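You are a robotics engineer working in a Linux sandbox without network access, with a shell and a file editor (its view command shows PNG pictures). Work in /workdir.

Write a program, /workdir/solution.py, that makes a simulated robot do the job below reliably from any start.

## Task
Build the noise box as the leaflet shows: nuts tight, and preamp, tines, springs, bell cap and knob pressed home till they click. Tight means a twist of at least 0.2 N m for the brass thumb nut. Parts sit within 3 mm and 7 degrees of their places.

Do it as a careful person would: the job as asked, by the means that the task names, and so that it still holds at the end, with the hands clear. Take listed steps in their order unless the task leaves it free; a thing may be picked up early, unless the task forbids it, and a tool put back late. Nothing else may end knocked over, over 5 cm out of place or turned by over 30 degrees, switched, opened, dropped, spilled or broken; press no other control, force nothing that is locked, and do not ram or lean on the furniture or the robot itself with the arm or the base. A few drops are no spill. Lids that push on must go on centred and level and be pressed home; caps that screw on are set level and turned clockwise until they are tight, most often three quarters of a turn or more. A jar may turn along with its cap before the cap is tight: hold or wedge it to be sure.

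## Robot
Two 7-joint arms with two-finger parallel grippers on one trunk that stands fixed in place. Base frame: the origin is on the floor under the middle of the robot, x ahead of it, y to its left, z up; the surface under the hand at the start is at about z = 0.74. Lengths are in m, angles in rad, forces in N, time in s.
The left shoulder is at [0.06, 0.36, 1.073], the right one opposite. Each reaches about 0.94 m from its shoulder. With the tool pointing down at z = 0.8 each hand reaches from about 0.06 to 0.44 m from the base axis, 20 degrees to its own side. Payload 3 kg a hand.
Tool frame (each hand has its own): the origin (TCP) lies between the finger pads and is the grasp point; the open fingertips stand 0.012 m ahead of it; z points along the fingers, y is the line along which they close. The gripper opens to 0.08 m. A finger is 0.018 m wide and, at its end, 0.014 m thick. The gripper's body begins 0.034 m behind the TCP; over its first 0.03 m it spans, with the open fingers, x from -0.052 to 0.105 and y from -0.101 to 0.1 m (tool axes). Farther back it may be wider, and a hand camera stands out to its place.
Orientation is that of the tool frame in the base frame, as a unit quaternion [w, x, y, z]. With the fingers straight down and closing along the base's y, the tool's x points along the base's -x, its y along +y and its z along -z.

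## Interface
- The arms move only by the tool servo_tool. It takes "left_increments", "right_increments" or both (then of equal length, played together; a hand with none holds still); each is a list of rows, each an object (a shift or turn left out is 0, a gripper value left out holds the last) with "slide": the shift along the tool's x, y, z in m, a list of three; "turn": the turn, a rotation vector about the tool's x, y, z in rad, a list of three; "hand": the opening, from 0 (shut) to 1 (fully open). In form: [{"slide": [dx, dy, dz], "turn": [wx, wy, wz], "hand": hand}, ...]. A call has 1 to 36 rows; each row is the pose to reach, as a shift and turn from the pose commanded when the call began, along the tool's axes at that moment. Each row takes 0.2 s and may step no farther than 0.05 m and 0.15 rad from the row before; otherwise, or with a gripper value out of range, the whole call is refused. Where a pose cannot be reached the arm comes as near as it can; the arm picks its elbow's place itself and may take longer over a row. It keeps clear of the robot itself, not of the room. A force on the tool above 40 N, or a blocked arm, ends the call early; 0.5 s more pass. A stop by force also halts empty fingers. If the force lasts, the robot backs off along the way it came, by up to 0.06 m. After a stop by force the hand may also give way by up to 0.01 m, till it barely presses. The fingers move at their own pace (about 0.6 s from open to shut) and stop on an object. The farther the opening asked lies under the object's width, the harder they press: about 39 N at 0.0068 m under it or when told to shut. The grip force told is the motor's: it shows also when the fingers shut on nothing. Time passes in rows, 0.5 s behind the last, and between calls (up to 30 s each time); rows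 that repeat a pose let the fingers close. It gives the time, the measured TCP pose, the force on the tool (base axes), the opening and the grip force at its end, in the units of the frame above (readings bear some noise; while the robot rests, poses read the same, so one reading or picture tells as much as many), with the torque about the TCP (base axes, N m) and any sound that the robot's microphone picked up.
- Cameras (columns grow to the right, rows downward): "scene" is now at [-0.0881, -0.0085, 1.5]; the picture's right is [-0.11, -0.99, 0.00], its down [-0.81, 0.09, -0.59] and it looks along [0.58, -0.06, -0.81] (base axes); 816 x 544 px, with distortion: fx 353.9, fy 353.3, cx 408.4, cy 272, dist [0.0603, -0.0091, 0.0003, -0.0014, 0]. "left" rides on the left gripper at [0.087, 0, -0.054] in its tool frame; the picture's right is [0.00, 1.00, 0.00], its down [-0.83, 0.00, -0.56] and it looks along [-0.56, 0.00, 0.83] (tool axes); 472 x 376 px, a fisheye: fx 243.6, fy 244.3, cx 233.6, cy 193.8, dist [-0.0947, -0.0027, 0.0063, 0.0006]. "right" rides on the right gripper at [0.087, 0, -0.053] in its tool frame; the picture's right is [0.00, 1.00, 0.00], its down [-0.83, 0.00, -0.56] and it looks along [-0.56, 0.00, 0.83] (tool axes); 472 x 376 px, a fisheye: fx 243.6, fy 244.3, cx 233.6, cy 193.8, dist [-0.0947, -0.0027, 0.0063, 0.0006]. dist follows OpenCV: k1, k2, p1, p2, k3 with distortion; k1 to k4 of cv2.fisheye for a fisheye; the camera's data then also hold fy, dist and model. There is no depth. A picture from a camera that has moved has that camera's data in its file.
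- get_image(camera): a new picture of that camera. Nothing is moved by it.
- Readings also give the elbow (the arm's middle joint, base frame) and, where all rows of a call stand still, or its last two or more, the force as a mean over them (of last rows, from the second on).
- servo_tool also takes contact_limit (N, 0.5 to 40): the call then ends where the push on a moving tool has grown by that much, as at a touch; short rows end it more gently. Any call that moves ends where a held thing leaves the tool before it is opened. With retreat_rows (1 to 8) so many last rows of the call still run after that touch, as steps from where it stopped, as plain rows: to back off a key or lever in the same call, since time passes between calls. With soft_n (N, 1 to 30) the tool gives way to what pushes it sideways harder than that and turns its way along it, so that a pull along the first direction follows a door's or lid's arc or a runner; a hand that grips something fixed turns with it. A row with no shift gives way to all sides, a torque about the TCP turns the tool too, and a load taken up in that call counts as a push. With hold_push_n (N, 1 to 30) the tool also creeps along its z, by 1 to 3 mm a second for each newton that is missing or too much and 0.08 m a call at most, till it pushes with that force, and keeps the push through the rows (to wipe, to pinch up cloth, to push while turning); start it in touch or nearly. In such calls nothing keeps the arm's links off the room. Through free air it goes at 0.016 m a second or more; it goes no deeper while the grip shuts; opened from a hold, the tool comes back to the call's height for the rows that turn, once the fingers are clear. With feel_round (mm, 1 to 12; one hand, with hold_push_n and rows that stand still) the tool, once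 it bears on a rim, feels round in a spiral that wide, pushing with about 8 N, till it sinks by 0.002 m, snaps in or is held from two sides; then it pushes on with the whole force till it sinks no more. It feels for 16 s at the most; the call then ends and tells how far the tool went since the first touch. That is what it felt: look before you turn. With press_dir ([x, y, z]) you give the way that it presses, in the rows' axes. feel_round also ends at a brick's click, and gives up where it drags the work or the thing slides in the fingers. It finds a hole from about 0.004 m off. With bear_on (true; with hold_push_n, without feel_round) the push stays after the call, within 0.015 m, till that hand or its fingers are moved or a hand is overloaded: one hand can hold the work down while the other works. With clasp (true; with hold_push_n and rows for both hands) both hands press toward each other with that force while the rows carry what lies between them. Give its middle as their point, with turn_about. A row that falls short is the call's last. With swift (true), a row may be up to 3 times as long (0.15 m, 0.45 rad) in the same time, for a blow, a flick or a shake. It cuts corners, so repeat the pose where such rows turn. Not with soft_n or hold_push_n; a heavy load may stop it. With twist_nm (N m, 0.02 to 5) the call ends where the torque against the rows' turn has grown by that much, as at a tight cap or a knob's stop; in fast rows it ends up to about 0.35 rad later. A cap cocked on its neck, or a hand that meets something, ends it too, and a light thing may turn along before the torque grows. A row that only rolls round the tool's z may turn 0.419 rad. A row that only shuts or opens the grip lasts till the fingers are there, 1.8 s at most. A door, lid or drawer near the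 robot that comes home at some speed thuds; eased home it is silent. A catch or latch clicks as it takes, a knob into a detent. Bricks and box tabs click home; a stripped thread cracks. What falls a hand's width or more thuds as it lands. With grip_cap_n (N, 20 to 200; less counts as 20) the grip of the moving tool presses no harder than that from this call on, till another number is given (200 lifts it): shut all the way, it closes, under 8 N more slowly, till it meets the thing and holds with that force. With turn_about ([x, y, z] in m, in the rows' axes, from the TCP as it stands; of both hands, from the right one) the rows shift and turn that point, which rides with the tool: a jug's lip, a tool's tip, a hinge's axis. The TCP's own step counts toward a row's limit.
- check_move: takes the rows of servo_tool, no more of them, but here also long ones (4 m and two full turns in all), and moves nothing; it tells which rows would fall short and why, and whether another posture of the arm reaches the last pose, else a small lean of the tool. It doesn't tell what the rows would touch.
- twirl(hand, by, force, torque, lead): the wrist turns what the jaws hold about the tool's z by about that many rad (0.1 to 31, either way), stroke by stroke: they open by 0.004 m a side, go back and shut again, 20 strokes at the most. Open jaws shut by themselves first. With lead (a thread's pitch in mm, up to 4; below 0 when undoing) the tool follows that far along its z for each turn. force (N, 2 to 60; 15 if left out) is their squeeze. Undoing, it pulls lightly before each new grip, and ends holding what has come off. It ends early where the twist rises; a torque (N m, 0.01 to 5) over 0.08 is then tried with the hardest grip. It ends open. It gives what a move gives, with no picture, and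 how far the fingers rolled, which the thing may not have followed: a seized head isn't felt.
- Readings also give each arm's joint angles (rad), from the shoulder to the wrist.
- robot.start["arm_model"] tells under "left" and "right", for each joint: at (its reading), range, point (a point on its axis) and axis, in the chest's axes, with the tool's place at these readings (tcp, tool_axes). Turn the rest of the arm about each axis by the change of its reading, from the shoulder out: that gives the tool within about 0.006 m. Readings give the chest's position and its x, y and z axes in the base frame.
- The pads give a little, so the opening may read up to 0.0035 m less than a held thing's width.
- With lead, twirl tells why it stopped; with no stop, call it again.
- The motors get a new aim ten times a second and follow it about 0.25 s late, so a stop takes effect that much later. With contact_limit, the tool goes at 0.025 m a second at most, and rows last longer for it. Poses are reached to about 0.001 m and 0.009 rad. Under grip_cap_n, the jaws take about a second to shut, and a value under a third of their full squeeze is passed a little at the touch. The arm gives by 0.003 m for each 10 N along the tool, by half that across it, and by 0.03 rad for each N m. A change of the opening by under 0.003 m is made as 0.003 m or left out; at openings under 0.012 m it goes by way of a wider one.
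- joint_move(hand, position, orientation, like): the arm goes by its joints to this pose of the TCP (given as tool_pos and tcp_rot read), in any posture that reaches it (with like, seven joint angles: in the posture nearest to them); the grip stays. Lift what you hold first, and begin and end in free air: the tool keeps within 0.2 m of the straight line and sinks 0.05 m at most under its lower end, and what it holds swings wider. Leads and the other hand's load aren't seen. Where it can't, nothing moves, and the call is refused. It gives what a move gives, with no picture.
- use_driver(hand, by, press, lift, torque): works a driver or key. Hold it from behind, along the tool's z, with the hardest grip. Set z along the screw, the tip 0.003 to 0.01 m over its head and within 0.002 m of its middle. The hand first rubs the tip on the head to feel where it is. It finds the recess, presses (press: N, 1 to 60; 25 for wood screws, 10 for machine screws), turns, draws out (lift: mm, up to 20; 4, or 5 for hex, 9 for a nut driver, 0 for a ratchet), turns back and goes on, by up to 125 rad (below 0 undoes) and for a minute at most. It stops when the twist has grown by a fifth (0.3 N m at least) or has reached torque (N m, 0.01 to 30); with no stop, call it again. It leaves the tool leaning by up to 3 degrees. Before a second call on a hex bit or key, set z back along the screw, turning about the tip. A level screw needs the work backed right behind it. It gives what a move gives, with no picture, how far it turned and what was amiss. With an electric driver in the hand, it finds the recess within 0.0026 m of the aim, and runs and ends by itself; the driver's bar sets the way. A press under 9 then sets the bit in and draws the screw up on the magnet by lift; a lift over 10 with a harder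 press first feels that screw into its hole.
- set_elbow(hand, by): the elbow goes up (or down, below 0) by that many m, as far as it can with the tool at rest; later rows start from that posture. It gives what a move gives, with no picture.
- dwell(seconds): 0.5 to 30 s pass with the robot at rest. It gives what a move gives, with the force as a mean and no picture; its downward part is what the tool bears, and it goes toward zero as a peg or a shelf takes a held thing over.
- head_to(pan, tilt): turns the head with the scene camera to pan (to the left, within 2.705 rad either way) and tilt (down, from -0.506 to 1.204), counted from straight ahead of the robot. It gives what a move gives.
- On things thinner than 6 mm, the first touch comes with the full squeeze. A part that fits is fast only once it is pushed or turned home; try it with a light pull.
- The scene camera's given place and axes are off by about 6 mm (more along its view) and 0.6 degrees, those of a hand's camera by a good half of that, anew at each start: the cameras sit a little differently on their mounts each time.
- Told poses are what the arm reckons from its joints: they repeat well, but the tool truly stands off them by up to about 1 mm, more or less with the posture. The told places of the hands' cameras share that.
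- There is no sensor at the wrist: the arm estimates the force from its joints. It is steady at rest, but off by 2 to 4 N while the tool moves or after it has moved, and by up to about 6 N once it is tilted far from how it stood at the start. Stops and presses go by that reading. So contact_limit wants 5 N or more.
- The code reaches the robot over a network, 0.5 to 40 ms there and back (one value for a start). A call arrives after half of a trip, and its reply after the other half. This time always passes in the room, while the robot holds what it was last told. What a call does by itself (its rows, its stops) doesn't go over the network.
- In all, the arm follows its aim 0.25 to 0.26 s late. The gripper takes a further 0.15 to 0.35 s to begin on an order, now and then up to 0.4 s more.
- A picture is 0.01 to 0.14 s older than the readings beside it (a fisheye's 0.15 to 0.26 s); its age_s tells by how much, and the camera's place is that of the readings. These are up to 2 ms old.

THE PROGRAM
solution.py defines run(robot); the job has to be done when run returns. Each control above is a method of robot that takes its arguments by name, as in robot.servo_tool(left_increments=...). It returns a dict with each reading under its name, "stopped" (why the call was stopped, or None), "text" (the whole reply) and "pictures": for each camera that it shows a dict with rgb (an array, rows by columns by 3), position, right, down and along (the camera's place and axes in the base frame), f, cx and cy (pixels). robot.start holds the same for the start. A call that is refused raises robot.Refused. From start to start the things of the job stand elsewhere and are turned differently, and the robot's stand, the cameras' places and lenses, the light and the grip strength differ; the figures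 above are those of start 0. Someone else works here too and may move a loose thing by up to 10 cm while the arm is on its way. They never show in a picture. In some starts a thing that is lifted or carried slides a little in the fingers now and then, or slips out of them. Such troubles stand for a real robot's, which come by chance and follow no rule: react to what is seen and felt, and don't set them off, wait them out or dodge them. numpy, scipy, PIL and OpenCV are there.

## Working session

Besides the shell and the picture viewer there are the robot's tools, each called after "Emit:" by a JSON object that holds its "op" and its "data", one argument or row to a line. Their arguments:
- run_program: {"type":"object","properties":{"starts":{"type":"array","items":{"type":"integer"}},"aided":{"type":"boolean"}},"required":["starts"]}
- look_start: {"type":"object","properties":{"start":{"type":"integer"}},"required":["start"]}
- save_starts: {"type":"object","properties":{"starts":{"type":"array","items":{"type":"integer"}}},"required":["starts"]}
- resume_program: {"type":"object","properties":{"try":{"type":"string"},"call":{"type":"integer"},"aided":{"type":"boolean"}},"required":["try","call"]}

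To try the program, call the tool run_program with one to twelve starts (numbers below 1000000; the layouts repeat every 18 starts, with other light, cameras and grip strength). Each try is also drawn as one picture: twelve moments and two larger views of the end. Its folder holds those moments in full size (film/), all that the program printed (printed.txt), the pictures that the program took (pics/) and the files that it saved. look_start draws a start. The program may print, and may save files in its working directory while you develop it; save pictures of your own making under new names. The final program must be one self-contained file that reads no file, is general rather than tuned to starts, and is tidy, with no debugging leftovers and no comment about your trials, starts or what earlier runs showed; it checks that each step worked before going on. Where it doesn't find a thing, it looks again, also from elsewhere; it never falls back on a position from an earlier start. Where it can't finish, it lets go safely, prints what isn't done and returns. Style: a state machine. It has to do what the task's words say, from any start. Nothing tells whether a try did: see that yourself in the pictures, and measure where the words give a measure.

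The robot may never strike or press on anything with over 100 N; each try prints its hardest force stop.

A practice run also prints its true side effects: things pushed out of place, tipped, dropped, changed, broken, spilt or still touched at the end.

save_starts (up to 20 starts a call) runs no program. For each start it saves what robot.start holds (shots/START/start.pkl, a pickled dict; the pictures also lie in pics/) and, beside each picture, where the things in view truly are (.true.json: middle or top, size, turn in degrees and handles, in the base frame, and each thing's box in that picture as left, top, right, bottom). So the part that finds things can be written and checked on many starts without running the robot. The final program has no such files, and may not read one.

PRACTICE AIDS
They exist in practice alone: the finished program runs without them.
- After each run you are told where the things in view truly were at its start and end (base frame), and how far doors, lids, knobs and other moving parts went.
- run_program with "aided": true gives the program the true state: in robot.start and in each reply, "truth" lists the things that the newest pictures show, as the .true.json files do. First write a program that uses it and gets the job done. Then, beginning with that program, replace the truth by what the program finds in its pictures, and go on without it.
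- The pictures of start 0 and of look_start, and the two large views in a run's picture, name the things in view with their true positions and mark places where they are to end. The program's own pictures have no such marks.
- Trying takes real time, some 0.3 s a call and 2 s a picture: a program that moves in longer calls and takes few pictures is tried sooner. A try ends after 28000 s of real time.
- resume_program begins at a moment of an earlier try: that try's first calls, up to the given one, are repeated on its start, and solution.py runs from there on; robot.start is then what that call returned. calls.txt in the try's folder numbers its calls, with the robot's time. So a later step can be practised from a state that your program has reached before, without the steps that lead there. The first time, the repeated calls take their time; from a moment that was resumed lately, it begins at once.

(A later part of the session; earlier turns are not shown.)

```bash
cd /workdir; cat dev/src/52_kinds.py dev/src/55_survey.py
```

```text
# ---------------------------------------------------------------------------------------- parts

@dataclass
class Hold:
    """Where the pads may press, in millimetres: across a width along y, and between two heights.

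    That holds in each of the frames, with the tool swung about y by any of the pitches, in degrees.
    A hold with a cost is a makeshift.
    """

    width: float
    low: float
    high: float
    frames: tuple = (np.eye(4),)
    pitches: range = range(-180, 180, 10)
    cost: float = 0.0


@dataclass(eq=False)
class Kind:
    """A kind of thing: its shape, how to spot it, how it tends to lie and how to hold it.

    A sign is a patch of some paints, size wide and seen at some height over the ground; it marks
    the point that lies height up the thing's axis. The thing leans by up to lean degrees, and is
    stable up to tipping degrees. Standing, it is raised over the ground within a range. Its twin is
    a pose that looks alike; a tell is a test that comes out negative if another pose is the true one.
    """

    name: str
    shape: Shape
    signs: list
    height: float
    size: float
    holds: tuple = ()
    count: int = 1
    lean: float = 50.0
    tipping: float = 28.0
    raised: tuple = (0, 0)
    round: bool = True
    tumbles: bool = True
    twin: np.ndarray = None
    tells: tuple = ()


def mirrored(axis, height=0.0):
    return along(Z, height * MM) @ turn(axis, math.pi) @ along(Z, -height * MM)


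def lettering(shade, *lines):
    return functools.partial(upright_print, lines, shade), mirrored(Z)


def patterned(contrast, height):
    return functools.partial(pattern_on_top, contrast), mirrored(X, height / 2)


def bore(end, darkness, height):
    return functools.partial(dark_bore, end, darkness), mirrored(X, height / 2)


CROSSWISE, LENGTHWISE = (tuple(turn(Z, np.array([yaw, yaw + 180]) * DEG)) for yaw in (0, 90))
BY_THE_BRIDGE = Hold(18, 2, 18, tuple(along(Y, 10 * MM) @ CROSSWISE), range(-30, 31, 10))
END_TO_END = Hold(59, -8, 8, tuple(along(Z, 29.5 * MM) @ turn(X, 90 * DEG) @ CROSSWISE), range(1))
CASE = Kind("case", case_shape(), [("walnut", 30)], 25, 150, lean=0, round=False, tumbles=False, twin=mirrored(Z))
BOARD = Kind("soundboard", board_shape(), [("wood", "walnut", 10)], 0, 190, (BY_THE_BRIDGE,),
             lean=12, tipping=3, raised=(0, 9), round=False, tumbles=False, twin=mirrored(Z))
BELL = Kind("bell", bell_shape(), [("copper", 10)], 12, 44, (Hold(47.8, 0, 16),), lean=35,
            tells=(bore(1, 0.7, 18),))
PREAMP = Kind("preamp", preamp_shape(), [("green", 10)], 12, 36,
              (Hold(44, 0, 19, CROSSWISE), Hold(30, 0, 19, LENGTHWISE)), round=False, twin=mirrored(Z),
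              tells=(patterned(12, 19), lettering(1, ("PRE", -9, 8.8, 1.6, 8.4), ("AMP", -10, 10, -8.3, -1.6))))
PUCK = Kind("microphone puck", puck_shape(), [("teal", 10)], 14, 44, (Hold(36, 0, 23),), tells=(patterned(14, 24),))
BATTERY = Kind("battery", battery_shape(), [("black", "yellow", 10)], 12, 44,
               (Hold(26, 0, 17, CROSSWISE), Hold(49, 0, 17, LENGTHWISE)), round=False, twin=mirrored(Z),
               tells=(patterned(24, 17),
                      lettering(-1, ("Ionbury", -18.5, 6, -3.3, 3.2), ("9 V", 8.5, 18.6, -1.8, 3.2))))
TINE = [Kind(f"{colour} tine", tine_shape(colour), [(colour, 30), (colour, 10)], 28, 16,
             (Hold(5, length - 24, length), Hold(5, 44, 64, pitches=range(-50, -37, 2), cost=2),
              Hold(14.6, 16, 40, pitches=range(-130, 131, 10), cost=2)),
             lean=0, tipping=-1, raised=(3, 3)) for colour, length in TINES.items()]
NUT = Kind("thumb nut", nut_shape(), [("brass", 10)], 9, 24, (Hold(25, 4, 14),), 4, lean=65,
           twin=mirrored(X, 9), tells=((boss_below, mirrored(X, 9)),))
KNOB = Kind("knob", knob_shape(), [("black", 10)], 10, 24, (Hold(24, 0, 15),),
            tells=(bore(-1, 0.8, 17),))
SPRING = Kind("spring", spring_shape(), [("black", 10), ("steel", 30)], 7, 19, (Hold(17.4, 30, 59), END_TO_END), 3,
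              lean=0, tipping=3)
CAP = Kind("bell cap", cap_shape(), [("white", 10)], 9, 16, (Hold(16, 0, 15),),
           twin=mirrored(X, 8.75), tells=(bore(-1, 0.8, 17.5),))
LOOSE = [BOARD, BELL, PREAMP, PUCK, BATTERY, *TINE, NUT, KNOB, SPRING, CAP]
MAT, MAT_PRINT, LEAFLET = mat_shape(), Solid((45, 9), -9, 12, (-346, -149)), leaflet_shape()


# ---------------------------------------------------------------------------------------- world

SURE, LIKELY, PLAUSIBLE, IN_SIGHT = 1.6, 1.4, 1.15, 0.4


class Chart:
    """Views laid onto the table round a frame, to spot things by their colours."""

    CELL = 2.5 * MM

    def __init__(self, views, frame, x, y, ground=None):
        across, away = np.meshgrid(np.arange(*x, self.CELL), np.arange(*y, self.CELL))
        self.points, self.views, self.sheets = apply(frame, np.dstack([across, away, 0 * away])), views, {}
        if ground is not None:
            self.points[..., 2] -= ground.above(self.points, 0)

    def lay(self, height):
        """Each view with its pixels and their weights, at that height over the chart."""
        if height not in self.sheets:
            points, self.sheets[height] = self.points + height * Z, []
            for view in self.views:
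                pixels, eye = view.project(points).astype(np.float32), place(view.pose)
                weight = sample(view.mask, pixels) * (eye[2] - points[..., 2]) ** 5 / gap(points, eye) ** 7
                self.sheets[height].append((view, pixels, weight.astype(np.float32)))
        return self.sheets[height]

    def likeness(self, paint, height, known=()):
        """A paint's likeness, averaged over the views, leaving out the known bodies."""
        total, weights = 0.0, 1e-3
        for view, pixels, weight in self.lay(height):
            match = likeness(view.image_for(paint), paint)
            for body in known:
                tips = body.shape.tips - body.shape.centre
                outline = view.project(apply(body.frame, tips + 2.5 * MM * unit(tips)))
                cv2.fillConvexPoly(match, cv2.convexHull(outline.round().astype(np.int32)), 0)
            total, weights = total + weight * sample(match, pixels), weights + weight
        return total / weights

    def spot(self, kind, signs, known, count):
        """Where signs of a kind show most strongly."""
        seeds = []
        for *paints, height in signs:
            strength = 1.0
            for paint in paints:
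                match = self.likeness(paint, height * MM, known)
                narrow, wide = (cv2.GaussianBlur(match, (0, 0), k * kind.size * MM / self.CELL) for k in (0.28, 0.8))
                patch = cv2.morphologyEx(narrow, cv2.MORPH_TOPHAT, np.ones((1, kind.size + 16), np.uint8))
                strength = strength * np.minimum(narrow - wide, patch).clip(0) ** (1 / len(paints))
            for rank in range(count):
                if strength.max() > 0.03:
                    peak = self.points[np.unravel_index(strength.argmax(), strength.shape)]
                    seeds.append((rank, peak + kind.height * MM * Z))
                    strength[gap(self.points, peak) < kind.size * MM] = 0
        return [seed for _, seed in sorted(seeds, key=lambda pair: pair[0])]

    def mat(self):
        """The pose of the mat, x to the right and y away, or None if too little of it shows."""
        blue = cv2.morphologyEx((self.likeness("mat", 0.0) > 0.4).astype(np.uint8), cv2.MORPH_OPEN, np.ones((7, 7)))
        _, labels, stats, _ = cv2.connectedComponentsWithStats(blue)
        patches = 1 + np.flatnonzero(stats[1:, cv2.CC_STAT_AREA] * self.CELL ** 2 > 0.01)
        points = self.points[np.isin(labels, patches)]
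        if len(points) * self.CELL ** 2 < 0.08:
            return None
        middle, (length, width), angle = cv2.minAreaRect(points[:, :2].astype(np.float32))
        angle = (angle + 90 * (width > length)) % 180 - 180
        return shift([*middle, points[0, 2]]) @ turn(Z, angle * DEG) if max(length, width) > 0.7 else None


def best_views(point, views, bodies, count=3):
    """The views that show a point from nearby and with nothing in between."""
    clear = [view for view in views if view.shows(point[None])[0]
             and not any(hidden(point[None], place(view.pose), body, 0)[0] for body in bodies)]
    return sorted(clear, key=lambda view: gap(place(view.pose), point))[:count]


class Finder:
    """Finds how a thing of some kind lies on the ground."""

    def __init__(self, kind, ground, views, others=()):
        self.kind, self.shape, self.ground, self.views, self.others = kind, kind.shape, ground, views, others

    def footing(self, poses):
        """How high each pose floats over where it would rest, and whether the ground is flat there."""
        tips = apply(poses, self.shape.tips)
        clearance = self.ground.above(tips, 0)
        low, high = MM * np.multiply.outer(self.kind.raised, tilt(poses) < 45 * DEG)
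        lowest = clearance.min(-1)
        flat = np.ptp(tips[..., 2] - self.ground.above(tips, 4), axis=-1) + np.ptp(tips[..., 2] - clearance, axis=-1)
        return lowest - np.clip(lowest, low, high), (flat < 2 * MM) & (high == low)

    def oddness(self, poses):
        afloat, flat = self.footing(poses)
        slant = np.abs((tilt(poses) + math.pi / 4) % (math.pi / 2) - math.pi / 4) * flat
        return (0.4 * np.clip((np.abs(afloat) - MM) / (8 * MM), 0, 1) + 0.3 * np.minimum(slant / (15 * DEG), 1)
                + 0.1 * np.clip(-afloat / MM - 1, 0, 1) + 0.05 * (tilt(poses) > 125 * DEG))

    def guesses(self, seed, scatter, lying, count=600):
        """Random poses on the ground with the sign near the seed: lying, or else level, leaning or upside down."""
        first, second = DICE.uniform(0, math.tau, (2, count))
        if lying:
            lean, second = math.pi / 2 + DICE.normal(0, 8 * DEG, count), second - second % (math.pi / 2)
        else:
            way = DICE.integers(0, 4 + self.kind.tumbles, count) // 2
            lean = np.choose(way, [0, self.kind.lean * DEG * DICE.random(count), math.pi])
        poses = shift(seed + DICE.normal(0, scatter, (count, 3))) @ turn(Z, first) @ turn(X, lean) @ turn(Z, second)
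        poses = poses @ along(Z, -self.kind.height * MM)
        return along(Z, -self.footing(poses)[0]) @ poses

    def likely_poses(self, seed):
        width = 2.0 * MM + 0.05 * self.shape.radius
        spin = width / self.shape.radius / DEG
        sway = min(spin, self.kind.lean + 90 * self.kind.tumbles)
        freedom = leeway([width / MM, width / MM, min(width / MM, 2.5)], [sway, sway, spin]) * 0.8
        return [climb(self.shape, self.guesses(seed, 1.2 * width, lying), self.views, width, freedom,
                      shift(self.shape.centre), self.oddness)[0] for lying in (False, self.kind.tumbles)]

    def locate(self, seed, hints=()):
        """The likeliest body with its sign near the seed, and how convincing it is."""
        best, merit = None, -np.inf
        for _ in range(3):
            poses = [*self.likely_poses(seed), *hints]
            if self.kind.twin is not None:
                poses += [guess @ self.kind.twin for guess in poses]
            best, merit = max([(best, merit)] + [self.judge(guess) for guess in poses], key=lambda pair: pair[1])
            if not 0.8 < merit < SURE:
                break
            seed, hints = place(best.pose @ along(Z, self.kind.height * MM)), ()
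        for tell, change in self.kind.tells:
            if tell(best, self.views) < 0:
                best.pose = best.pose @ change
        return best, merit

    def judge(self, guess):
        """Fits a body closely, level if it may well stand so, and tells how convincing it is."""
        free = self.fit(guess, leeway(3, 5))
        if tilt(free[0].pose) > 40 * DEG or self.kind is BOARD:
            return free
        level = shift(free[0].centre) @ turn(Z, heading(free[0].pose)) @ shift(-self.shape.centre)
        level = self.fit(along(Z, -self.footing(level)[0]) @ level, leeway([3, 3, 0.5], [0.1, 0.1, 5]))
        return level if level[1] + 0.12 > free[1] or tilt(free[0].pose) < 3 * DEG else free

    def fit(self, guess, spread):
        body = Body(self.shape, guess, self.kind)
        share, poses = refine(body, self.views, spread, others=self.others), body.pose[None]
        return body, share + (resemblance(self.shape.sketch(), poses, self.views, 1.5 * MM) - self.oddness(poses))[0]


class World:
    """What is known of the bench and of the things on it."""

    def __init__(self, mat):
        self.mat, self.bench = mat, Terrain.bench(mat, explored=False)
        self.case, self.leaflet = Body(CASE.shape, mat, CASE), None
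        self.clutter, self.loose, self.fitted = [], [], []

    @property
    def assembly(self):
        return [self.case, *self.fitted]

    @property
    def host(self):
        """The part of the box that shows best."""
        return next((body for body in self.fitted if body.kind is BOARD), self.case)

    @property
    def bodies(self):
        return self.assembly + self.loose

    def bodies_but(self, body):
        return [other for other in self.bodies if other is not body]

    def ground(self):
        """What loose things may lie on."""
        return self.bench.plus(apply(body.pose, body.shape.cloud) for body in self.assembly)

    def terrain(self, without=None):
        """All that is in the way."""
        bodies = [body for body in [self.leaflet, *self.bodies] if body not in (None, without)]
        return self.bench.plus([apply(body.pose, body.shape.cloud) for body in bodies] + self.clutter)

    def chart(self, views, ground=None):
        return Chart(views, self.mat, (-0.58, 0.58), (-0.188, 0.29), ground)

    def find_box(self, views, count=2500):
        """Finds the box anew, wherever it stands on the mat."""
        host = self.host
        spots = apply(self.mat, DICE.uniform([-0.25, -0.12, 0], [0.25, 0.12, 0], (count, 3)))
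        spots[:, 2] = host.pose[2, 3]
        poses = shift(spots) @ turn(Z, heading(host.pose) + DICE.uniform(-30, 30, count) * DEG)
        for width in (12, 4):
            freedom = leeway([width, width, 2], [0, 0, width / 3])
            poses = climb(host.shape, poses, views, width * MM, freedom, np.eye(4))
        self.move_box(shift([*poses[0, :2, 3], host.pose[2, 3]]) @ turn(Z, heading(poses[0])))

    def move_box(self, host_pose):
        change = host_pose @ inverse(self.host.pose)
        for body in self.assembly:
            body.pose = change @ body.pose

    def explore(self, views):
        """Measures the mat, the leaflet, the loose things and the rack and battens."""
        level = along(Z, self.case.pose[2, 3] - self.mat[2, 3]) @ self.mat
        seen = Chart(views, level, (-0.5, 0.5), (-0.24, 0.24)).mat()
        mat = Body(MAT, level if seen is None else seen)
        refine(mat, views, leeway([5, 5, 0.1], [0.02, 0.02, 1]), others=[self.case], reaches=(4, 3, 2, 1.5))
        self.mat, self.bench = mat.pose, Terrain.bench(mat.pose, explored=True)
        self.find_leaflet(views)
        self.find(LOOSE, views, self.bench, [self.case])
        chart = Chart(views, self.mat, (-0.395, 0.395), (-0.155, 0.155))
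        wood = (chart.likeness("wood", 12 * MM, self.bodies) > 0.3).astype(np.uint8)
        points = chart.points[cv2.morphologyEx(wood, cv2.MORPH_OPEN, np.ones((2, 2))) > 0]
        self.clutter.append(points + 18 * MM * Z)

    def find_leaflet(self, views):
        lean, count, found = turn(X, 60 * DEG), 1500, []
        likely = apply(self.mat @ along(Y, 0.27) @ lean, LEAFLET.hull[::200])
        views = sorted(views, key=lambda view: -view.shows(likely).sum())[:4]
        for _ in range(4):
            feet = DICE.uniform([-0.12, 0.2, -MAT_THICKNESS], [0.12, 0.38, -MAT_THICKNESS], (count, 3))
            poses = self.mat @ shift(feet) @ turn(Z, DICE.uniform(-25, 25, count) * DEG) @ lean
            found.append(climb(LEAFLET, poses, views, 9 * MM, leeway([14, 8, 0], [0, 0, 2.5]), inverse(lean))[0])
        merits = resemblance(LEAFLET, np.array(found), views, 4 * MM)
        self.leaflet = Body(LEAFLET, found[merits.argmax()])

    def track(self, views, carried=()):
        """Follows the box, which may slide, with all that it bears; returns the share that was found."""
        host, others = self.host, [*self.bodies_but(self.host), *carried]

        def fit(guess):
            seen, spread = Body(host.shape, guess), leeway([4, 4, 0.1], [0.02, 0.02, 2])
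            return refine(seen, views, spread, None, others, (7, 5, 3, 2, 1.5, 1.5)), seen.pose

        share, found = fit(host.pose)
        if share < 0.62:
            freedom = leeway([4, 4, 0], [0, 0, 1.7])
            guesses = host.pose @ displacement(2 * freedom * DICE.normal(size=(600, 6)))
            rough = climb(host.shape, guesses, views, 3 * MM, freedom, np.eye(4))[0]
            again, moved = max(map(fit, rough @ along(X, MM * np.arange(-14, 15, 7))), key=lambda pair: pair[0])
            share, found = (again, moved) if again > share + 0.04 else (share, found)
        if share > IN_SIGHT:
            self.move_box(found)
        if host is not self.case:
            refine(self.case, views, leeway([0.4, 0.4, 0.02], [0.02, 0.02, 0.15]), None, [host, *others], (2, 1.5))
        return share

    def review(self, part, views):
        """Measures a part's neighbours anew, and looks for those that have gone or come."""
        ground = self.ground()
        for body in self.loose[:]:
            near = best_views(body.centre, views, self.bodies_but(body))
            if body is not part and len(near) > 1 and gap(body.centre, part.centre) < 0.1 + body.shape.radius:
                seen, merit = Finder(body.kind, ground, near, self.bodies_but(body)).judge(body.pose)
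                if merit > PLAUSIBLE:
                    body.pose = seen.pose
                elif merit < 0.8:
                    self.loose.remove(body)
                    self.find([body.kind], views, ground, self.assembly)

    def lookalikes(self):
        """The fitted parts that a loose one might be taken for."""
        return [body for body in self.fitted if body.kind is not BOARD]

    def footprint(self, board):
        """Room for the battens that the soundboard may have hidden."""
        points = apply(board.pose, board.shape.hull)
        return points * [1, 1, 0] + (self.mat[2, 3] + 9 * MM) * Z

    def missing(self, kind):
        return kind.count - sum(body.kind is kind for body in self.bodies)

    def find(self, kinds, views, ground, ignored, least=PLAUSIBLE):
        """Adds the missing things of some kinds that the views show, apart from ignored bodies."""
        chart, doubtful = self.chart(views, ground), []

        def accept(body):
            if self.missing(body.kind) and not any(overlap(body, other) for other in self.loose + ignored):
                self.loose.append(body)

        for kind, signs in [(kind, kind.signs) for kind in kinds] + [(kind, [("odd", 10)]) for kind in kinds]:
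            known = [self.leaflet, *self.loose, *ignored]
            for seed in chart.spot(kind, signs, known, self.missing(kind) + 7) if self.missing(kind) else ():
                near = best_views(seed, views, self.bodies)
                if near and self.missing(kind):
                    body, merit = Finder(kind, ground, near, self.bodies).locate(seed)
                    merit -= 0.45 * (MAT_PRINT.depth(apply(inverse(self.mat), body.centre[None]))[0] > 0)
                    merit -= 0.3 * (len(near) == 1)
                    if merit > SURE:
                        accept(body)
                    elif merit > least:
                        doubtful.append((merit, body))
        for _, body in sorted(doubtful, key=lambda pair: -pair[0]):
            accept(body)


def overlap(body, other):
    return max(b.shape.depth(apply(inverse(b.pose), apply(a.pose, a.shape.hull))).max()
               for a, b in ((body, other), (other, body))) > 2.4 * MM or gap(body.centre, other.centre) < 12 * MM


def calibrate(case, views):
    """Fits a camera's mount together with the case, taking in one view after the other."""
    for count in range(2, len(views)):
        refine(case, views[:count], leeway([10, 10, 0.1], [0.02, 0.02, 3]), reaches=(9, 6, 4), calibrate=True)
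    return refine(case, views, leeway([5, 5, 0.3], [0.02, 0.02, 2]), reaches=(7, 5, 4, 3, 2, 1.5), calibrate=True)


def fit_in_hand(part, view, touching):
    """Measures how a part sits in the fingers: it may have swung, and slid down or, if touching, aside."""
    closing = unit(view.tool[:3, 1] * [1, 1, 0])
    frame = pose(np.stack([np.cross(closing, Z), closing, Z], 1), place(view.tool @ along(Z, 5 * MM)))
    slide, swing = grid(span(-1, 1, 0.125) * (4 if touching else 12) * MM, span(-16, 16, 2) * DEG)
    poses = frame @ along(X if touching else Z, slide) @ turn(Y, swing) @ inverse(frame) @ part.pose
    moved = Body(part.shape, poses[resemblance(part.shape.sketch(), poses, [view], 1.5 * MM).argmax()])
    shifts, sway = [2, 1, 0.15] if touching else [0.8, 1, 0.8], 0.3 if tilt(part.pose) < 2 * DEG else 2
    firm = refine(part, [view], leeway(shifts, [0.3, sway, 0.5]), frame, reaches=(5, 4, 3, 2, 1.5, 1.5))
    slipped = refine(moved, [view], leeway(shifts, [0.3, 2, 0.5]), frame, reaches=(4, 3, 2, 1.5, 1.5))
    if slipped > firm + 0.2:
        part.pose = moved.pose
    return firm, slipped
```

```bash
cd /workdir; cat dev/src/60_arm.py dev/src/70_plan.py
```

```text
# ----------------------------------------------------------------------------------------- arms

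class Arm:
    """One arm: its readings, its camera, and moves that keep clear of the terrain."""

    OPEN, STIFFNESS = 0.08, 2900.0

    def __init__(self, robot, side):
        self.robot, self.side, self.mount = robot, side, Mount()
        self.kinematics = Kinematics(robot.start, side)
        self.outward, self.refused = 1 if side == "left" else -1, []
        self.parking = np.array([0.4 if side == "left" else -0.1, -0.75, 0, 2.2, 0, 1.2, self.kinematics.rest[6]])
        self.other, self.load, self.clicked = None, np.zeros((0, 3)), False
        self.read(robot.start)
        self.last_free = self.q

    def read(self, reply):
        w, x, y, z = reply[f"{self.side}_tcp_rot"]
        self.tool = pose(Rotation.from_quat([x, y, z, w]).as_matrix(), reply[f"{self.side}_tool_pos"])
        self.q = np.array(reply[f"{self.side}_joint angles"])
        self.force = np.array(reply[f"{self.side}_contact_force"])
        self.opening, self.clock = reply[f"{self.side}_opening"], reply["clock"]
        self.stopped = reply.get("stopped") or ""
        self.clicked |= any(sound in str(reply.get("heard")) for sound in ("snap", "click"))
        self.short = any("out of reach" in key for key in reply)

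    def look(self):
        self.read(self.robot.dwell(seconds=0.5))
        picture = self.robot.get_image(camera=self.side)["pictures"][self.side]
        return View(picture, self.mount, self.tool, self.opening)

    def play(self, rows, **options):
        self.read(self.robot.servo_tool(**{f"{self.side}_increments": rows}, **options))

    def slide(self, goal, step=0.04, opening=None, **options):
        """Moves the tool in a straight line; tells whether it got there without a stop."""
        change = inverse(self.tool) @ goal
        slide, twist = place(change), rotation_vector(change[:3, :3])
        count = min(36, max(1, math.ceil(max(gap(slide, 0) / step, gap(twist, 0) / 0.14))))
        hand = {} if opening is None else {"hand": min(1.0, opening / self.OPEN)}
        self.play([{"slide": (slide * k / count).tolist(), "turn": (twist * k / count).tolist(), **hand}
                   for k in range(1, count + 1)], **options)
        return not self.stopped and not self.short

    def go(self, goal, **options):
        if not self.slide(goal, **options) and (self.stopped or gap(place(self.tool), place(goal)) > 0.005):
            raise Trouble(self.stopped or f"the {self.side} arm falls short")

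    def rise(self, height, **options):
        self.go(along(Z, height) @ self.tool, **options)

    def lower(self, height):
        """Sinks slowly by a height or till it touches."""
        if not self.slide(along(Z, -height) @ self.tool, 2 * MM, contact_limit=7) and "as was asked" not in self.stopped:
            raise Trouble(self.stopped or f"the {self.side} arm falls short")

    def press(self, force, **options):
        """Pushes straight down, and takes the push off again."""
        self.play([{"slide": [0, 0, 0]}] * 6, hold_push_n=force, press_dir=(-self.tool[2, :3]).tolist(), **options)
        if self.force[2] > 5:
            self.slide(along(Z, self.force[2] / self.STIFFNESS) @ self.tool, 5 * MM)

    @property
    def rolled(self):
        return self.kinematics.roll_sense * self.q[6]

    def roll(self, angle, opening, step=0.41, **options):
        """Sets the fingers, then turns the hand about its axis."""
        count = math.ceil(abs(angle) / step)
        turns = [{"turn": [0, 0, angle * (k + 1) / count]} for k in range(count)]
        self.play([{"hand": opening / self.OPEN}] + turns, **options)
        if self.short:
            raise Trouble(f"the {self.side} hand cannot turn that far")

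    def grip(self, opening, **options):
        self.play([{"hand": min(1.0, opening / self.OPEN)}], **options)

    def swing(self, q):
        """Goes to a posture by the joints, in stages over which the tool keeps near a straight line."""
        tools = self.kinematics.forward(np.linspace(self.q, q, 21))[0]
        goal, path = tools[-1], place(tools)
        chord = np.linspace(path[0], path[-1], 21)
        if gap(path, chord).max() > 0.15 or chord[:, 2].min() - path[:, 2].min() > 0.03:
            self.swing((self.q + q) / 2)
            return self.swing(q)
        x, y, z, w = Rotation.from_matrix(goal[:3, :3]).as_quat().tolist()
        try:
            self.read(self.robot.joint_move(hand=self.side, position=place(goal).tolist(),
                                            orientation=[w, x, y, z], like=q.tolist()))
        except self.robot.Refused:
            self.refused.append(q)
            raise
        if self.stopped:
            self.refused.append(q)
            raise Trouble(self.stopped)
        self.last_free = self.q

    def back_out(self):
        """Gets the hand up from wherever it is stuck."""
        if not self.slide(along(Z, 0.05) @ self.tool, 0.01) and "blocked" in self.stopped:
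            self.swing(self.last_free)

    @property
    def parked(self):
        return np.abs(self.q - self.parking)[:6].max() < 0.35

    def room(self, q, terrain, other):
        """The least gap between the arm's links and the robot or the terrain."""
        balls = self.kinematics.balls(q)
        room = self.kinematics.room(balls, self.other.kinematics.balls(other[None]))
        return np.minimum(room, terrain.room(balls))

    def postures(self, goals, terrain, lift=0.0):
        """The best posture for each goal that also allows a lift, and its cost."""
        kinematics, count = self.kinematics, len(goals)
        seeds = np.vstack([kinematics.seeds(goals, swivel) for swivel in (0.0, 0.8, -0.8)])
        goals = np.tile(goals, (3, 1, 1))
        q, reached = kinematics.solve(goals, seeds)
        high, lifted = kinematics.solve(along(Z, lift) @ goals, q, False, 5)
        room = np.minimum(*(self.room(k, terrain, self.other.parking) for k in (q, high)))
        cost = np.maximum(kinematics.strain(q)[0], kinematics.strain(high)[0])
        cost += 20 * np.maximum(0.03 - room, 0) + 0.04 * np.abs(q - self.q).max(1)
        cost += 2.5 * np.maximum(-self.outward * goals[:, 1, 3] - 0.15, 0)
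        cost += sum(1.5 * (np.abs(q - refused)[:, :6].max(1) < 0.4) for refused in self.refused)
        cost = np.where(reached & lifted & (room > 0), cost, np.inf).reshape(3, count)
        return q.reshape(3, count, 7)[cost.argmin(0), np.arange(count)], cost.min(0) + 0.1 * (not self.other.parked)

    def best_posture(self, goals, costs, terrain, lift=0.0):
        """The cheapest of the goals to reach: its cost, the goal and the posture."""
        keep = np.argsort(costs)[:60]
        q, strain = self.postures(goals[keep], terrain, lift)
        best = np.argmin(costs[keep] + strain)
        return costs[keep][best] + strain[best], goals[keep][best], q[best]

    def way_is_clear(self, postures, terrain, margin):
        path = np.vstack([np.linspace(a, b, 4 + int(np.abs(b - a).max() / 0.06))
                          for a, b in zip(postures, postures[1:])])
        points = apply(self.kinematics.forward(path)[0], np.vstack([HAND_HULL, self.load]))
        room = self.room(path, terrain, self.other.q)
        return terrain.above(points, margin).min() > 0.7 * margin * MM and room.min() > min(room[0], 0) - 0.006

    def raised(self, q):
        """Heights by which the tool can rise from a posture, with the postures there."""
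        heights = np.array([0, 0.03, 0.06, 0.1, 0.14, 0.2])
        goals = along(Z, heights) @ self.kinematics.forward(q[None])[0]
        high, reached = self.kinematics.solve(goals, np.tile(q, (len(heights), 1)), False, 10)
        return [(0.0, q)] + list(zip(heights[1:][reached[1:]], high[1:][reached[1:]]))

    def route(self, q, terrain):
        """The lowest clear way to a posture: the rise at first, postures to pass, and the descent."""
        high = self.kinematics.rest - [0, 0.45, 0, 0.1, 0, -0.1, 0]
        plain, detours = ([], [high], [self.parking]), (self.q + q + high) / 3 + DICE.normal(0, 0.25, (12, 1, 7))
        detours = detours.clip(self.kinematics.low + 0.3, self.kinematics.high - 0.3)
        for choices, margin in ((plain, 24), (plain, 14), (detours, 14)):
            ways = itertools.product(self.raised(self.q), choices, self.raised(q))
            for (rise, first), stations, (descent, last) in sorted(ways, key=lambda w: w[0][0] + w[2][0] + len(w[1]) / 4):
                if self.way_is_clear([first, *stations, last], terrain, margin):
                    return rise, [*stations, last], descent
        self.refused.append(q)
        raise Trouble(f"the {self.side} arm finds no way")

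    def travel(self, q, terrain, goal=None):
        """Brings the arm to a posture by a way that is clear, and the tool to the goal under it."""
        if q is not self.parking:
            self.other.park(terrain)
        rise, postures, descent = self.route(q, terrain)
        if rise:
            self.rise(rise)
        for posture in postures:
            self.swing(posture)
        if descent or goal is not None:
            self.go(along(Z, -descent) @ self.tool if goal is None else goal)

    def park(self, terrain):
        if not self.parked:
            self.travel(self.parking, terrain)


# ------------------------------------------------------------------------------------- planning

HOVER, FINGER_GAP, ROUND_THE_NUT = 0.05, 0.011, 0.035


@dataclass
class Grips:
    """Ways to hold a part that differ only by a shift: tool poses in its frame, and their costs."""

    kind: Kind
    tools: np.ndarray
    costs: np.ndarray
    width: float

    def set_down_costs(self):
        return np.array([set_down_pitch(self.kind, held)[1] for held in inverse(self.tools)])


@dataclass
class Grasp:
    """How an arm is to take a part; relay if it has to be set down and taken again."""

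    cost: float
    arm: Arm
    tool: np.ndarray
    q: np.ndarray
    width: float
    relay: bool


@functools.cache
def grips_of(kind):
    families = []
    for hold in kind.holds:
        height, aside = grid(span(hold.low - 8, hold.high + 8, 2), [0, -3.5, 3.5, -6.5, 6.5, -9, 9, -10.4, -11.3])
        line = MM * np.outer(np.arange(hold.low + 0.5, hold.high), Z)
        hand = PALM + finger_solids((hold.width + 5) * MM, (hold.width + 5) * MM)
        near = kind.shape.hull[np.abs(kind.shape.hull[:, 0]) < 0.07]
        for frame, pitch in itertools.product(hold.frames, hold.pitches):
            tools = shift(MM * np.stack([aside, 0 * aside, height], 1)) @ tool_down(0.0, pitch * DEG)
            x, _, z = np.moveaxis(apply(inverse(tools), line), -1, 0) / MM
            on_pad = (np.abs(x) < 8) & (z > -7) & (z < 11.5)
            length = on_pad.sum(1)
            costs = (hold.cost + 0.07 * (min(len(line), 16) - length).clip(0) + 0.02 * np.abs(aside)
                     + 0.03 * np.abs((x * on_pad).sum(1)) / length.clip(1) + 0.003 * np.abs(z.mean(1) - 3))
            tools, costs = frame @ tools[length >= 5], costs[length >= 5]
            points = apply(inverse(tools), near)
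            clear = np.max([solid.depth(points).max(1) for solid in hand], 0) < -2 * MM
            if clear.any():
                families.append(Grips(kind, tools[clear], costs[clear], hold.width * MM))
    return families


def spun(kind, T, step=15):
    """Poses that are as good as the given one."""
    return T @ turn(Z, np.arange(0, 360, step) * DEG) if kind.round else T[None]


def lean_cost(tools):
    return 0.35 * ((math.pi - tilt(tools)) / (30 * DEG)) ** 2


def set_down_pitch(kind, held):
    """The pitch of the tool at which a held part is best let go on flat ground, and its cost."""
    pitches = np.arange(-55, 56, 2.5) * DEG
    tools = tool_down(0.0, pitches)
    floor = apply(tools @ held, kind.shape.tips)[..., 2].min(1)
    fingers = apply(tools, MM * np.array([[-9, 0, 12], [9, 0, 12]]))[..., 2].min(1)
    clear = np.minimum(fingers - 2.5 * MM, (tools[:, 2, :3] @ PALM_POINTS.T).min(1) - 5 * MM) > floor
    lean = tilt(tools @ held) / DEG
    costs = np.select([lean <= kind.tipping, np.abs(lean - 92) < 20], [lean / 50, 6 + np.abs(lean - 90) / 10], 10 + lean / 50)
    costs = np.where(clear, costs + 0.5 * lean_cost(tools), np.inf)
    return pitches[costs.argmin()], costs.min()


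def plan_grasp(part, seat, arms, world):
    """The best way to take a part; where it is hemmed in, askew, for the fingers to turn it as they shut."""
    terrain = world.terrain(without=part)
    for skews in ([0], [-9, 9], [-18, 18]):
        starts = shift(part.centre) @ turn(Z, np.array(skews) * DEG) @ shift(-part.centre) @ part.pose
        grasps = [best_grasp(part.kind, start, None if any(skews) else seat, arms, terrain) for start in starts]
        if any(grasps):
            return min(filter(None, grasps), key=lambda grasp: grasp.cost)
    return None


def best_grasp(kind, start, seat, arms, terrain):
    """The best way to take a part so that it can go to its seat, if any, or be set down on the way."""
    if kind.round:
        x, y, _ = (Z if tilt(start) > 3 * DEG else terrain.mat[:3, 0]) @ start[:3, :3]
        start = start @ turn(Z, math.atan2(y, x))
    detour, options = 2.2 if tilt(start) > 30 * DEG and kind.tipping > 0 else 7.0, []
    for grips, step in itertools.product(grips_of(kind), (15, 3) if kind.round else (360,)):
        starts = spun(kind, start, step)
        starts = starts[tilt(starts @ grips.tools[0]) > 120 * DEG]
        if len(starts):
            bound = grips.costs.min() + lean_cost(starts @ grips.tools[0]).min() + 1.2 * (step == 3)
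            direct = np.inf if seat is None else lean_cost(seat @ grips.tools[0])
            options.append((bound + direct + 3 * (direct > 0.4), grips, starts, False))
            options.append((bound + detour, grips, starts, True))
    best = Grasp(21.0, None, None, None, 0.0, False)
    for bound, grips, starts, relay in sorted(options, key=lambda option: option[0]):
        if bound > best.cost - 0.25:
            break
        spare = best.cost - bound + grips.costs.min() - grips.costs
        if relay:
            afters = [grips.set_down_costs + detour] * len(arms)
            spare = spare - grips.set_down_costs
        takes = reach_costs(starts, grips, spare, arms, terrain)
        if not relay:
            spare = np.where(np.min([costs.min(1) for costs, _ in takes], 0) < np.inf, spare, 0)
            afters = [costs.min(1) + 3 * (lean_cost(seat @ grips.tools) > 0.4)
                      for costs, _ in reach_costs(spun(kind, seat, 20), grips, spare, arms, terrain)]
        for arm, (costs, q), after in zip(arms, takes, afters):
            costs = costs + (grips.costs + after)[:, None]
            grip, spin = np.unravel_index(costs.argmin(), costs.shape)
            if costs.min() < best.cost:
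                best = Grasp(costs.min(), arm, starts[spin] @ grips.tools[grip], q[spin], grips.width, relay)
    return best if best.arm else None


def reach_costs(poses, grips, spare, arms, terrain):
    """For each arm, the cost of the grips with some to spare at every pose, and a posture for each pose."""
    tools, costs = poses @ grips.tools[:, None], np.full((len(spare), len(poses)), np.inf)
    wanted = tools[spare > 0].reshape(-1, 4, 4)
    costs[spare > 0] = (terrain.crowding(wanted, grips.width, grips.width + FINGER_GAP)
                        + lean_cost(wanted)).reshape(-1, len(poses))
    free = np.flatnonzero(costs.min(0) < np.inf)
    results = []
    for arm in arms:
        q, strain = np.zeros((len(poses), 7)), np.full(len(poses), np.inf)
        if len(free):
            q[free], strain[free] = arm.postures(tools[costs[:, free].argmin(0), free], terrain, HOVER)
        results.append((costs + strain, q))
    return results


def plan_set_down(kind, held, width, arm, world):
    """A tool pose and posture that put a held part on an open patch of the mat."""
    terrain = world.terrain()
    x, y = grid(span(-0.34, 0.34, 0.03), span(-0.11, 0.11, 0.03))
    spots = apply(world.mat, np.stack([x, y, 0 * x], 1))
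    costs = 0.7 * gap(spots, place(arm.tool)) + sum(
        penalty * (terrain.above(spots, margin) < -MM) for margin, penalty in ((24, 9), (40, 1), (56, 0.5), (80, 0.3)))
    spots, costs = spots[np.argsort(costs)[:40]], np.sort(costs)[:40]
    tools = tool_down(np.arange(12) * 30 * DEG, set_down_pitch(kind, held)[0])
    tips = apply(tools @ held, kind.shape.tips)
    foot = tips.mean(1) * [1, 1, 0] + np.outer(tips[..., 2].min(1), Z)
    tools = (shift(spots[:, None] - foot) @ tools).reshape(-1, 4, 4)
    costs = np.repeat(costs, 12) + terrain.crowding(tools, width, width + FINGER_GAP)
    costs += 9 * (terrain.above(apply(tools @ held, kind.shape.tips), 10).min(1) < -MM)
    if tilt(tools[0] @ held) > 60 * DEG:
        costs += righting_costs(tools @ held @ shift(kind.shape.centre), width, (arm, arm.other), terrain)
    return arm.best_posture(tools, costs + DICE.random(len(costs)) / 10, terrain, HOVER)


def righting_costs(frames, width, arms, terrain):
    """How hard it will be to take a part that lies at each frame aslant, so as to stand it up."""
    tools = shift(place(frames) + 10 * MM * Z) @ tool_down(heading(frames @ turn(Y, -90 * DEG)), 50 * DEG)
    strain = np.min([arm.postures(tools, terrain, HOVER)[1] for arm in arms], 0)
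    return np.minimum(terrain.crowding(tools, width, width + FINGER_GAP) + strain, 6)


def plan_sweep(nut, arms, world):
    """An arm, its tool pose and posture over a nut, and how far it can turn the nut in one stroke."""
    terrain, options = world.terrain(without=nut), []
    for arm, height in itertools.product(arms, (16, 20)):
        tools = shift([*nut.pose[:2, 3], world.host.pose[2, 3] + height * MM]) @ tool_down(np.arange(12) * 30 * DEG)
        cost, tool, q = arm.best_posture(tools, np.zeros(12), terrain, HOVER)
        sense = arm.kinematics.roll_sense
        wrist = np.arange(arm.kinematics.low[6] + 0.2, arm.kinematics.high[6] - 0.2, 0.1)[::sense]
        turned = tool @ turn(Z, sense * (wrist - q[6]))
        postures = np.hstack([np.tile(q[:6], (len(wrist), 1)), wrist[:, None]])
        clear = terrain.crowding(turned, 0.025, ROUND_THE_NUT) < np.inf
        clear &= arm.room(postures, terrain, arm.other.parking) > 0
        for is_clear, run in itertools.groupby(range(len(wrist)), clear.__getitem__):
            run = list(run)[1:-1]
            if is_clear and len(run) > 4 and cost < np.inf:
                sweep = min(abs(wrist[run[-1]] - wrist[run[0]]), 4.9)
                options.append((cost + 2 / sweep + 0.1 * height, arm, turned[run[0]], postures[run[0]], sweep))
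    if not options:
        raise Trouble("no room to turn the nut")
    return min(options, key=lambda option: option[0])[1:]


def viewpoints(target, radius, terrain, earlier):
    """Tool poses for a close look at a point from a side that earlier views lack, with costs."""
    yaw, pitch, distance = grid(np.arange(12) * 30 * DEG, np.array([-20, 0, 18, 34]) * DEG, [0.16, 0.2, 0.26])
    sight = np.array([-0.5, 0, 0.866])
    tools = shift(target) @ tool_down(yaw, pitch) @ shift(-EYE - np.outer(distance + 0.6 * radius, sight))
    eyes = place(tools @ shift(EYE))
    costs = 4 * distance + 0.4 * np.abs(pitch - 5 * DEG) + 2.0 * ~terrain.in_sight(eyes, target, radius + 6 * MM)
    for view in earlier:
        apart = np.arccos(np.clip(unit(eyes - target) @ unit(place(view.pose) - target), -1, 1))
        costs += 1.5 * np.maximum(1 - apart / (50 * DEG), 0)
    return tools, costs


def aslant(tool, distance, shoulder):
    """A tool pose, and others that lean toward the shoulder but aim at the same point, with costs."""
    toward = unit((shoulder - place(tool)) * [1, 1, 0])
    lean, rise = grid(np.arange(0, 36, 7) * DEG, [0, 0.02, 0.04])
    places = place(tool) + np.outer((distance + rise) * np.tan(lean), toward) + np.outer(rise, Z)
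    return shift(places) @ turn(np.cross(Z, toward), lean) @ shift(-place(tool)) @ tool, 3 * lean + 8 * rise


def overhead(point):
    """Tool poses with the camera at a point and looking nearly straight down, with costs."""
    yaw, pitch, rise = grid(np.array([0, -20, 20, -45, 45, -90, 90, 180]) * DEG, np.array([15, 25, 34]) * DEG,
                            [0, 0.04, 0.08])
    tools = shift(point + np.outer(rise, Z)) @ tool_down(yaw, pitch) @ shift(-EYE)
    costs = 0.2 * np.abs(np.sin(yaw / 2)) + np.abs(pitch - 25 * DEG) + 8 * rise
    return tools, costs
```

```bash
cd /workdir; awk 'length>120{print FILENAME": "FNR": "length}' dev/src/*.py; cat dev/ed.py; cat dev/t_all.py; cat dev/log.py; nproc
```

```text
dev/src/60_arm.py: 56: 121
dev/src/60_arm.py: 158: 122
dev/src/70_plan.py: 74: 126
dev/src/80_build.py: 239: 123
def sub(f,a,b,n=1):
    f='/workdir/dev/src/'+[x for x in __import__('os').listdir('/workdir/dev/src') if x.startswith(f)][0]
    s=open(f).read(); assert s.count(a)>=1,(f,a); open(f,'w').write(s.replace(a,b,n))
def between(f,a,b,new):
    f='/workdir/dev/src/'+[x for x in __import__('os').listdir('/workdir/dev/src') if x.startswith(f)][0]
    s=open(f).read(); i=s.index(a); j=s.index(b,i) if b else len(s); open(f,'w').write(s[:i]+new+s[j:])
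from lib import *
# re-runs the first LOCATE of every pick on recorded tries, against the truth:  t_all.py kinds(comma|all) try...
for name in sys.argv[2:]:
    t=Try(name); keys=list(t.snaps); out=[]; ms=[]
    for i,n in enumerate(keys[:-2]):
        x=[t.snaps[m] for m in keys[i:i+3]]; k=JOBS[x[0]['job']].kind
        if sys.argv[1]!='all' and k.name.split()[-1] not in sys.argv[1].split(','): continue
        if not all(y['n'] in t.files for y in x) or x[0]['state']!='LOCATE' or x[1]['state']!='LOCATE' or t.snaps[keys[i-1]]['state']=='LOCATE': continue
        P=x[1]['part']; c=Body(k.shape,P).centre; key=k.name if k in TINE else k.name.split()[-1]
        W=t.world(x[1]['n']); V=[t.view(y['n']) for y in x[:2]]
        b,m=Finder(k,W.ground(),V,[b for b in W.bodies if gap(b.centre,c)>.002]).locate(place(P@along(Z,k.height*MM)),[P])
        tr=[q for q in x[1]['truth'] if key in q['name'] and (k is CAP or 'cap' not in q['name']) and gap(q['centre'],c)<0.03]
        if not tr: out.append('%s %d ? t%.0f m%.2f'%(key,n,tilt(b.pose)/DEG,m)); continue
        q=min(tr,key=lambda q:gap(q['centre'],b.centre)); ms.append(m)
        if abs(q['tilt']-tilt(b.pose)/DEG)>8 or m<1.4 or gap(q['centre'],b.centre)>.0035: out.append('%s %d BAD t%.0f/%d m%.2f %.1fmm'%(key,n,tilt(b.pose)/DEG,q['tilt'],m,gap(q['centre'],b.centre)*1e3))
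    print(name,len(ms),' | '.join(out),flush=True)


# ---- development logging
import pickle as _pk, time as _tm, traceback as _tb, resource as _rs
_LOG = open("log.txt", "w", buffering=1); _SNAP = []; _S = {"n": 0, "clock": 0.0, "B": None, "state": "", "truth": []}
_print = print
def _say(*a):
    _LOG.write("%4d %6.0f %s\n" % (_S["n"], _S["clock"], " ".join(str(x) for x in a)))
def print(*a):
    _say("!!", *a)
def _f(v, d=1): return "(" + ",".join(("%." + str(d) + "f") % x for x in np.ravel(v)) + ")"
class _Proxy:
    def __init__(s, r): s.r, s.start, s.Refused = r, r.start, r.Refused
    def __getattr__(s, name):
        def call(**kw):
            _S["n"] += 1
            if _S["clock"] > Builder.TIME_LIMIT + 200 or _S["n"] > 3000: raise RuntimeError("watchdog")
            rep = getattr(s.r, name)(**kw)
            _S["clock"] = rep.get("clock", _S["clock"])
            if rep.get("truth"): _S["truth"] = rep["truth"]
            side = kw.get("hand") or ("left" if "left_increments" in kw else "right" if "right_increments" in kw else None)
            opts = {k: v for k, v in kw.items() if k in ("hold_push_n", "feel_round", "contact_limit", "twist_nm", "torque")}
            if side and (rep.get("stopped") or rep.get("heard") or "hold_push_n" in opts or any("out of reach" in k for k in rep)):
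                _say("     .", name, side, opts, "z%.4f" % rep[side + "_tool_pos"][2], "F" + _f(rep[side + "_contact_force"], 0), "o%.1f" % (1e3 * rep[side + "_opening"]),
                     str(rep.get("stopped") or "")[:70], rep.get("heard") or "", [k for k in rep if "out of reach" in k] or "")
            return rep
        return call
def _world():
    W = _S["B"].world
    if W is None: return None
    return dict(mat=W.mat, case=W.case and W.case.pose, leaflet=W.leaflet and W.leaflet.pose, loose=[(b.kind.name, b.pose) for b in W.loose], fitted=[(b.kind.name, b.pose) for b in W.fitted],
                mounts={a.side: a.mount.offset for a in _S["B"].arms}, gains={a.side: a.mount.gain for a in _S["B"].arms})
def _dump():
    W = _S["B"].world
    _pk.dump(dict(snaps=_SNAP, clutter=W and W.clutter, start={k: v for k, v in _S["B"].robot.start.items() if k != "pictures"}), open("snap.pkl", "wb"))
def _err(body):
    key = body.kind.name.split()[-1] if body.kind not in TINE else body.kind.name
    T = [t for t in _S["truth"] if key in t["name"] and body.kind is not CAP]
    if not T: return ""
    t = min(T, key=lambda t: gap(t["centre"], body.centre))
    return "err" + _f((body.centre - t["centre"]) * 1e3) + " t%.0f/%.0f" % (tilt(body.pose) / DEG, t["tilt"])
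def _at(body):
    return body.kind.name + _f(apply(inverse(_S["B"].world.mat), body.centre[None])[0] * 1e3, 0) + "t%.0f" % (tilt(body.pose) / DEG)
def _wrap(owner, name, after):
    old = owner[name] if isinstance(owner, dict) else getattr(owner, name)
    def new(*a, **k):
        r = old(*a, **k); after(r, *a, **k); return r
    owner.__setitem__(name, new) if isinstance(owner, dict) else setattr(owner, name, new)
def _looked(view, arm):
    B = _S["B"]; view.n = _S["n"]
    _SNAP.append(dict(n=_S["n"], side=arm.side, tool=arm.tool, q=arm.q, opening=arm.opening, state=_S["state"], job=JOBS.index(B.job), world=_world(), held=B.held, width=B.width,
                      part=B.part and B.part.pose, truth=_S["truth"]))
_wrap(Arm, "look", _looked)
def _located(r, finder, seed, hints=()):
    if _S["state"] == "LOCATE": _say("    locate", _at(r[0]), "m%.2f" % r[1], _err(r[0]), "v", [v.n for v in finder.views])
_wrap(Finder, "locate", _located)
def _planned(g, part, *a):
    _say("    grasp", None if g is None else "%s c%.1f w%.0f lean %.0f/%.0f at%s %s" % (g.arm.side, g.cost, g.width * 1e3, 180 - tilt(g.tool) / DEG, 180 - tilt(inverse(part.pose) @ g.tool) / DEG,
         _f(place(inverse(part.pose) @ g.tool) * 1e3, 0), "RELAY" * g.relay))
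_wrap(globals(), "plan_grasp", _planned)
_wrap(globals(), "plan_sweep", lambda r, *a: _say("    sweep", r[0].side, "%.1f" % r[3]))
_wrap(globals(), "calibrate", lambda r, case, views: _say("    calib %.2f" % r, _f(place(case.pose) * 1e3), _f(views[0].mount.offset * ([1e3] * 3 + [1 / DEG] * 3)), len(views)))
def _delta(name, owner, get, label):
    old = owner[name] if isinstance(owner, dict) else getattr(owner, name)
    def new(*a, **k):
        body = get(*a); before = body.pose.copy(); c = body.centre; r = old(*a, **k)
        if label != "refine" or _S["state"] in ("PICK", "VERIFY", "TIGHTEN") and body.shape not in (CASE.shape, BOARD.shape) or body.shape is BOARD.shape and _S["B"].job.kind is BOARD and _S["state"] in ("PICK", "VERIFY"):
            _say("    " + label, _f(r, 2), "d" + _f((body.centre - c) * 1e3), "r" + _f(rotation_vector(body.pose[:3, :3] @ before[:3, :3].T) / DEG), _err(body) if body.kind and label != "track" else "")
        return r
    owner.__setitem__(name, new) if isinstance(owner, dict) else setattr(owner, name, new)
_delta("track", World, lambda W, *a: W.case, "track")
_delta("fit_in_hand", globals(), lambda part, *a: part, "in hand")
_delta("refine", globals(), lambda body, *a: body, "refine")
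def _depth(label):
    def after(r, arm, *a, **k):
        B = _S["B"]
        if B.held is not None and _S["state"] == "INSERT":
            _say("    " + label, "%.3g" % a[0], k or "", "left %.1f" % (B.height_left * 1e3), "off" + _f((place(arm.tool @ B.held) - place(B.seat))[:2] * 1e3), "CLICK" * arm.clicked)
    return after
_wrap(Arm, "lower", _depth("lower")); _wrap(Arm, "press", _depth("press"))
def _state(name):
    old = getattr(Builder, name.lower())
    def new(B):
        _S["state"] = name; cpu = _tm.process_time()
        if name in ("CHOOSE",) and B.jobs: _say("== %d %s" % (JOBS.index(B.job), B.job.kind.name)); _dump()
        elif name != "CHOOSE": _say("  " + name)
        try:
            r = old(B)
        except (Trouble, B.robot.Refused) as e:
            _S.setdefault("troubles", []).append("%d%s" % (JOBS.index(B.job), name[:3].lower()))
            if globals().get("DEV_SKIP") and B.setbacks >= DEV_SKIP and B.held is None and B.surveyed and len(B.jobs) > 1 and B.job.kind is not BOARD:
                print("SKIP", B.job.kind.name, e); _S.setdefault("skipped", []).append(B.job.kind.name); B.next_job(); B.setbacks = -1
            raise
        if name == "TIGHTEN": _say("    nuts", [(t["centre"][2], t["yaw"]) for t in _S["truth"] if "nut" in t["name"] and t["centre"][2] > 0.79])
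        if name == "VERIFY" and r is State.TIGHTEN: _say("    nuts", [(t["centre"][2], t["yaw"]) for t in _S["truth"] if "nut" in t["name"] and t["centre"][2] > 0.79])
        if name == "SURVEY":
            for b in B.world.loose: _say("    seen", _at(b))
            _say("    missing", [k.name for k in LOOSE if B.world.missing(k)])
        return r
    setattr(Builder, name.lower(), new)
for _st in State:
    if _st is not State.DONE: _state(_st.name)
def run(robot):
    B = _S["B"] = Builder(_Proxy(robot)); _say("cwd", __import__("os").getcwd())
    if "DEV_JOBS" in globals(): B.jobs = [JOBS[k] for k in DEV_JOBS]
    try:
        B.run()
    except Exception:
        _say(_tb.format_exc()); _print(_tb.format_exc()[-400:])
    _dump()
    _print("left %d skipped %s troubles %s cpu %.0f mem %d" % (len(B.jobs), _S.get("skipped"), " ".join(_S.get("troubles", []))[:200], _tm.process_time(), _rs.getrusage(0).ru_maxrss // 1024))
2
```

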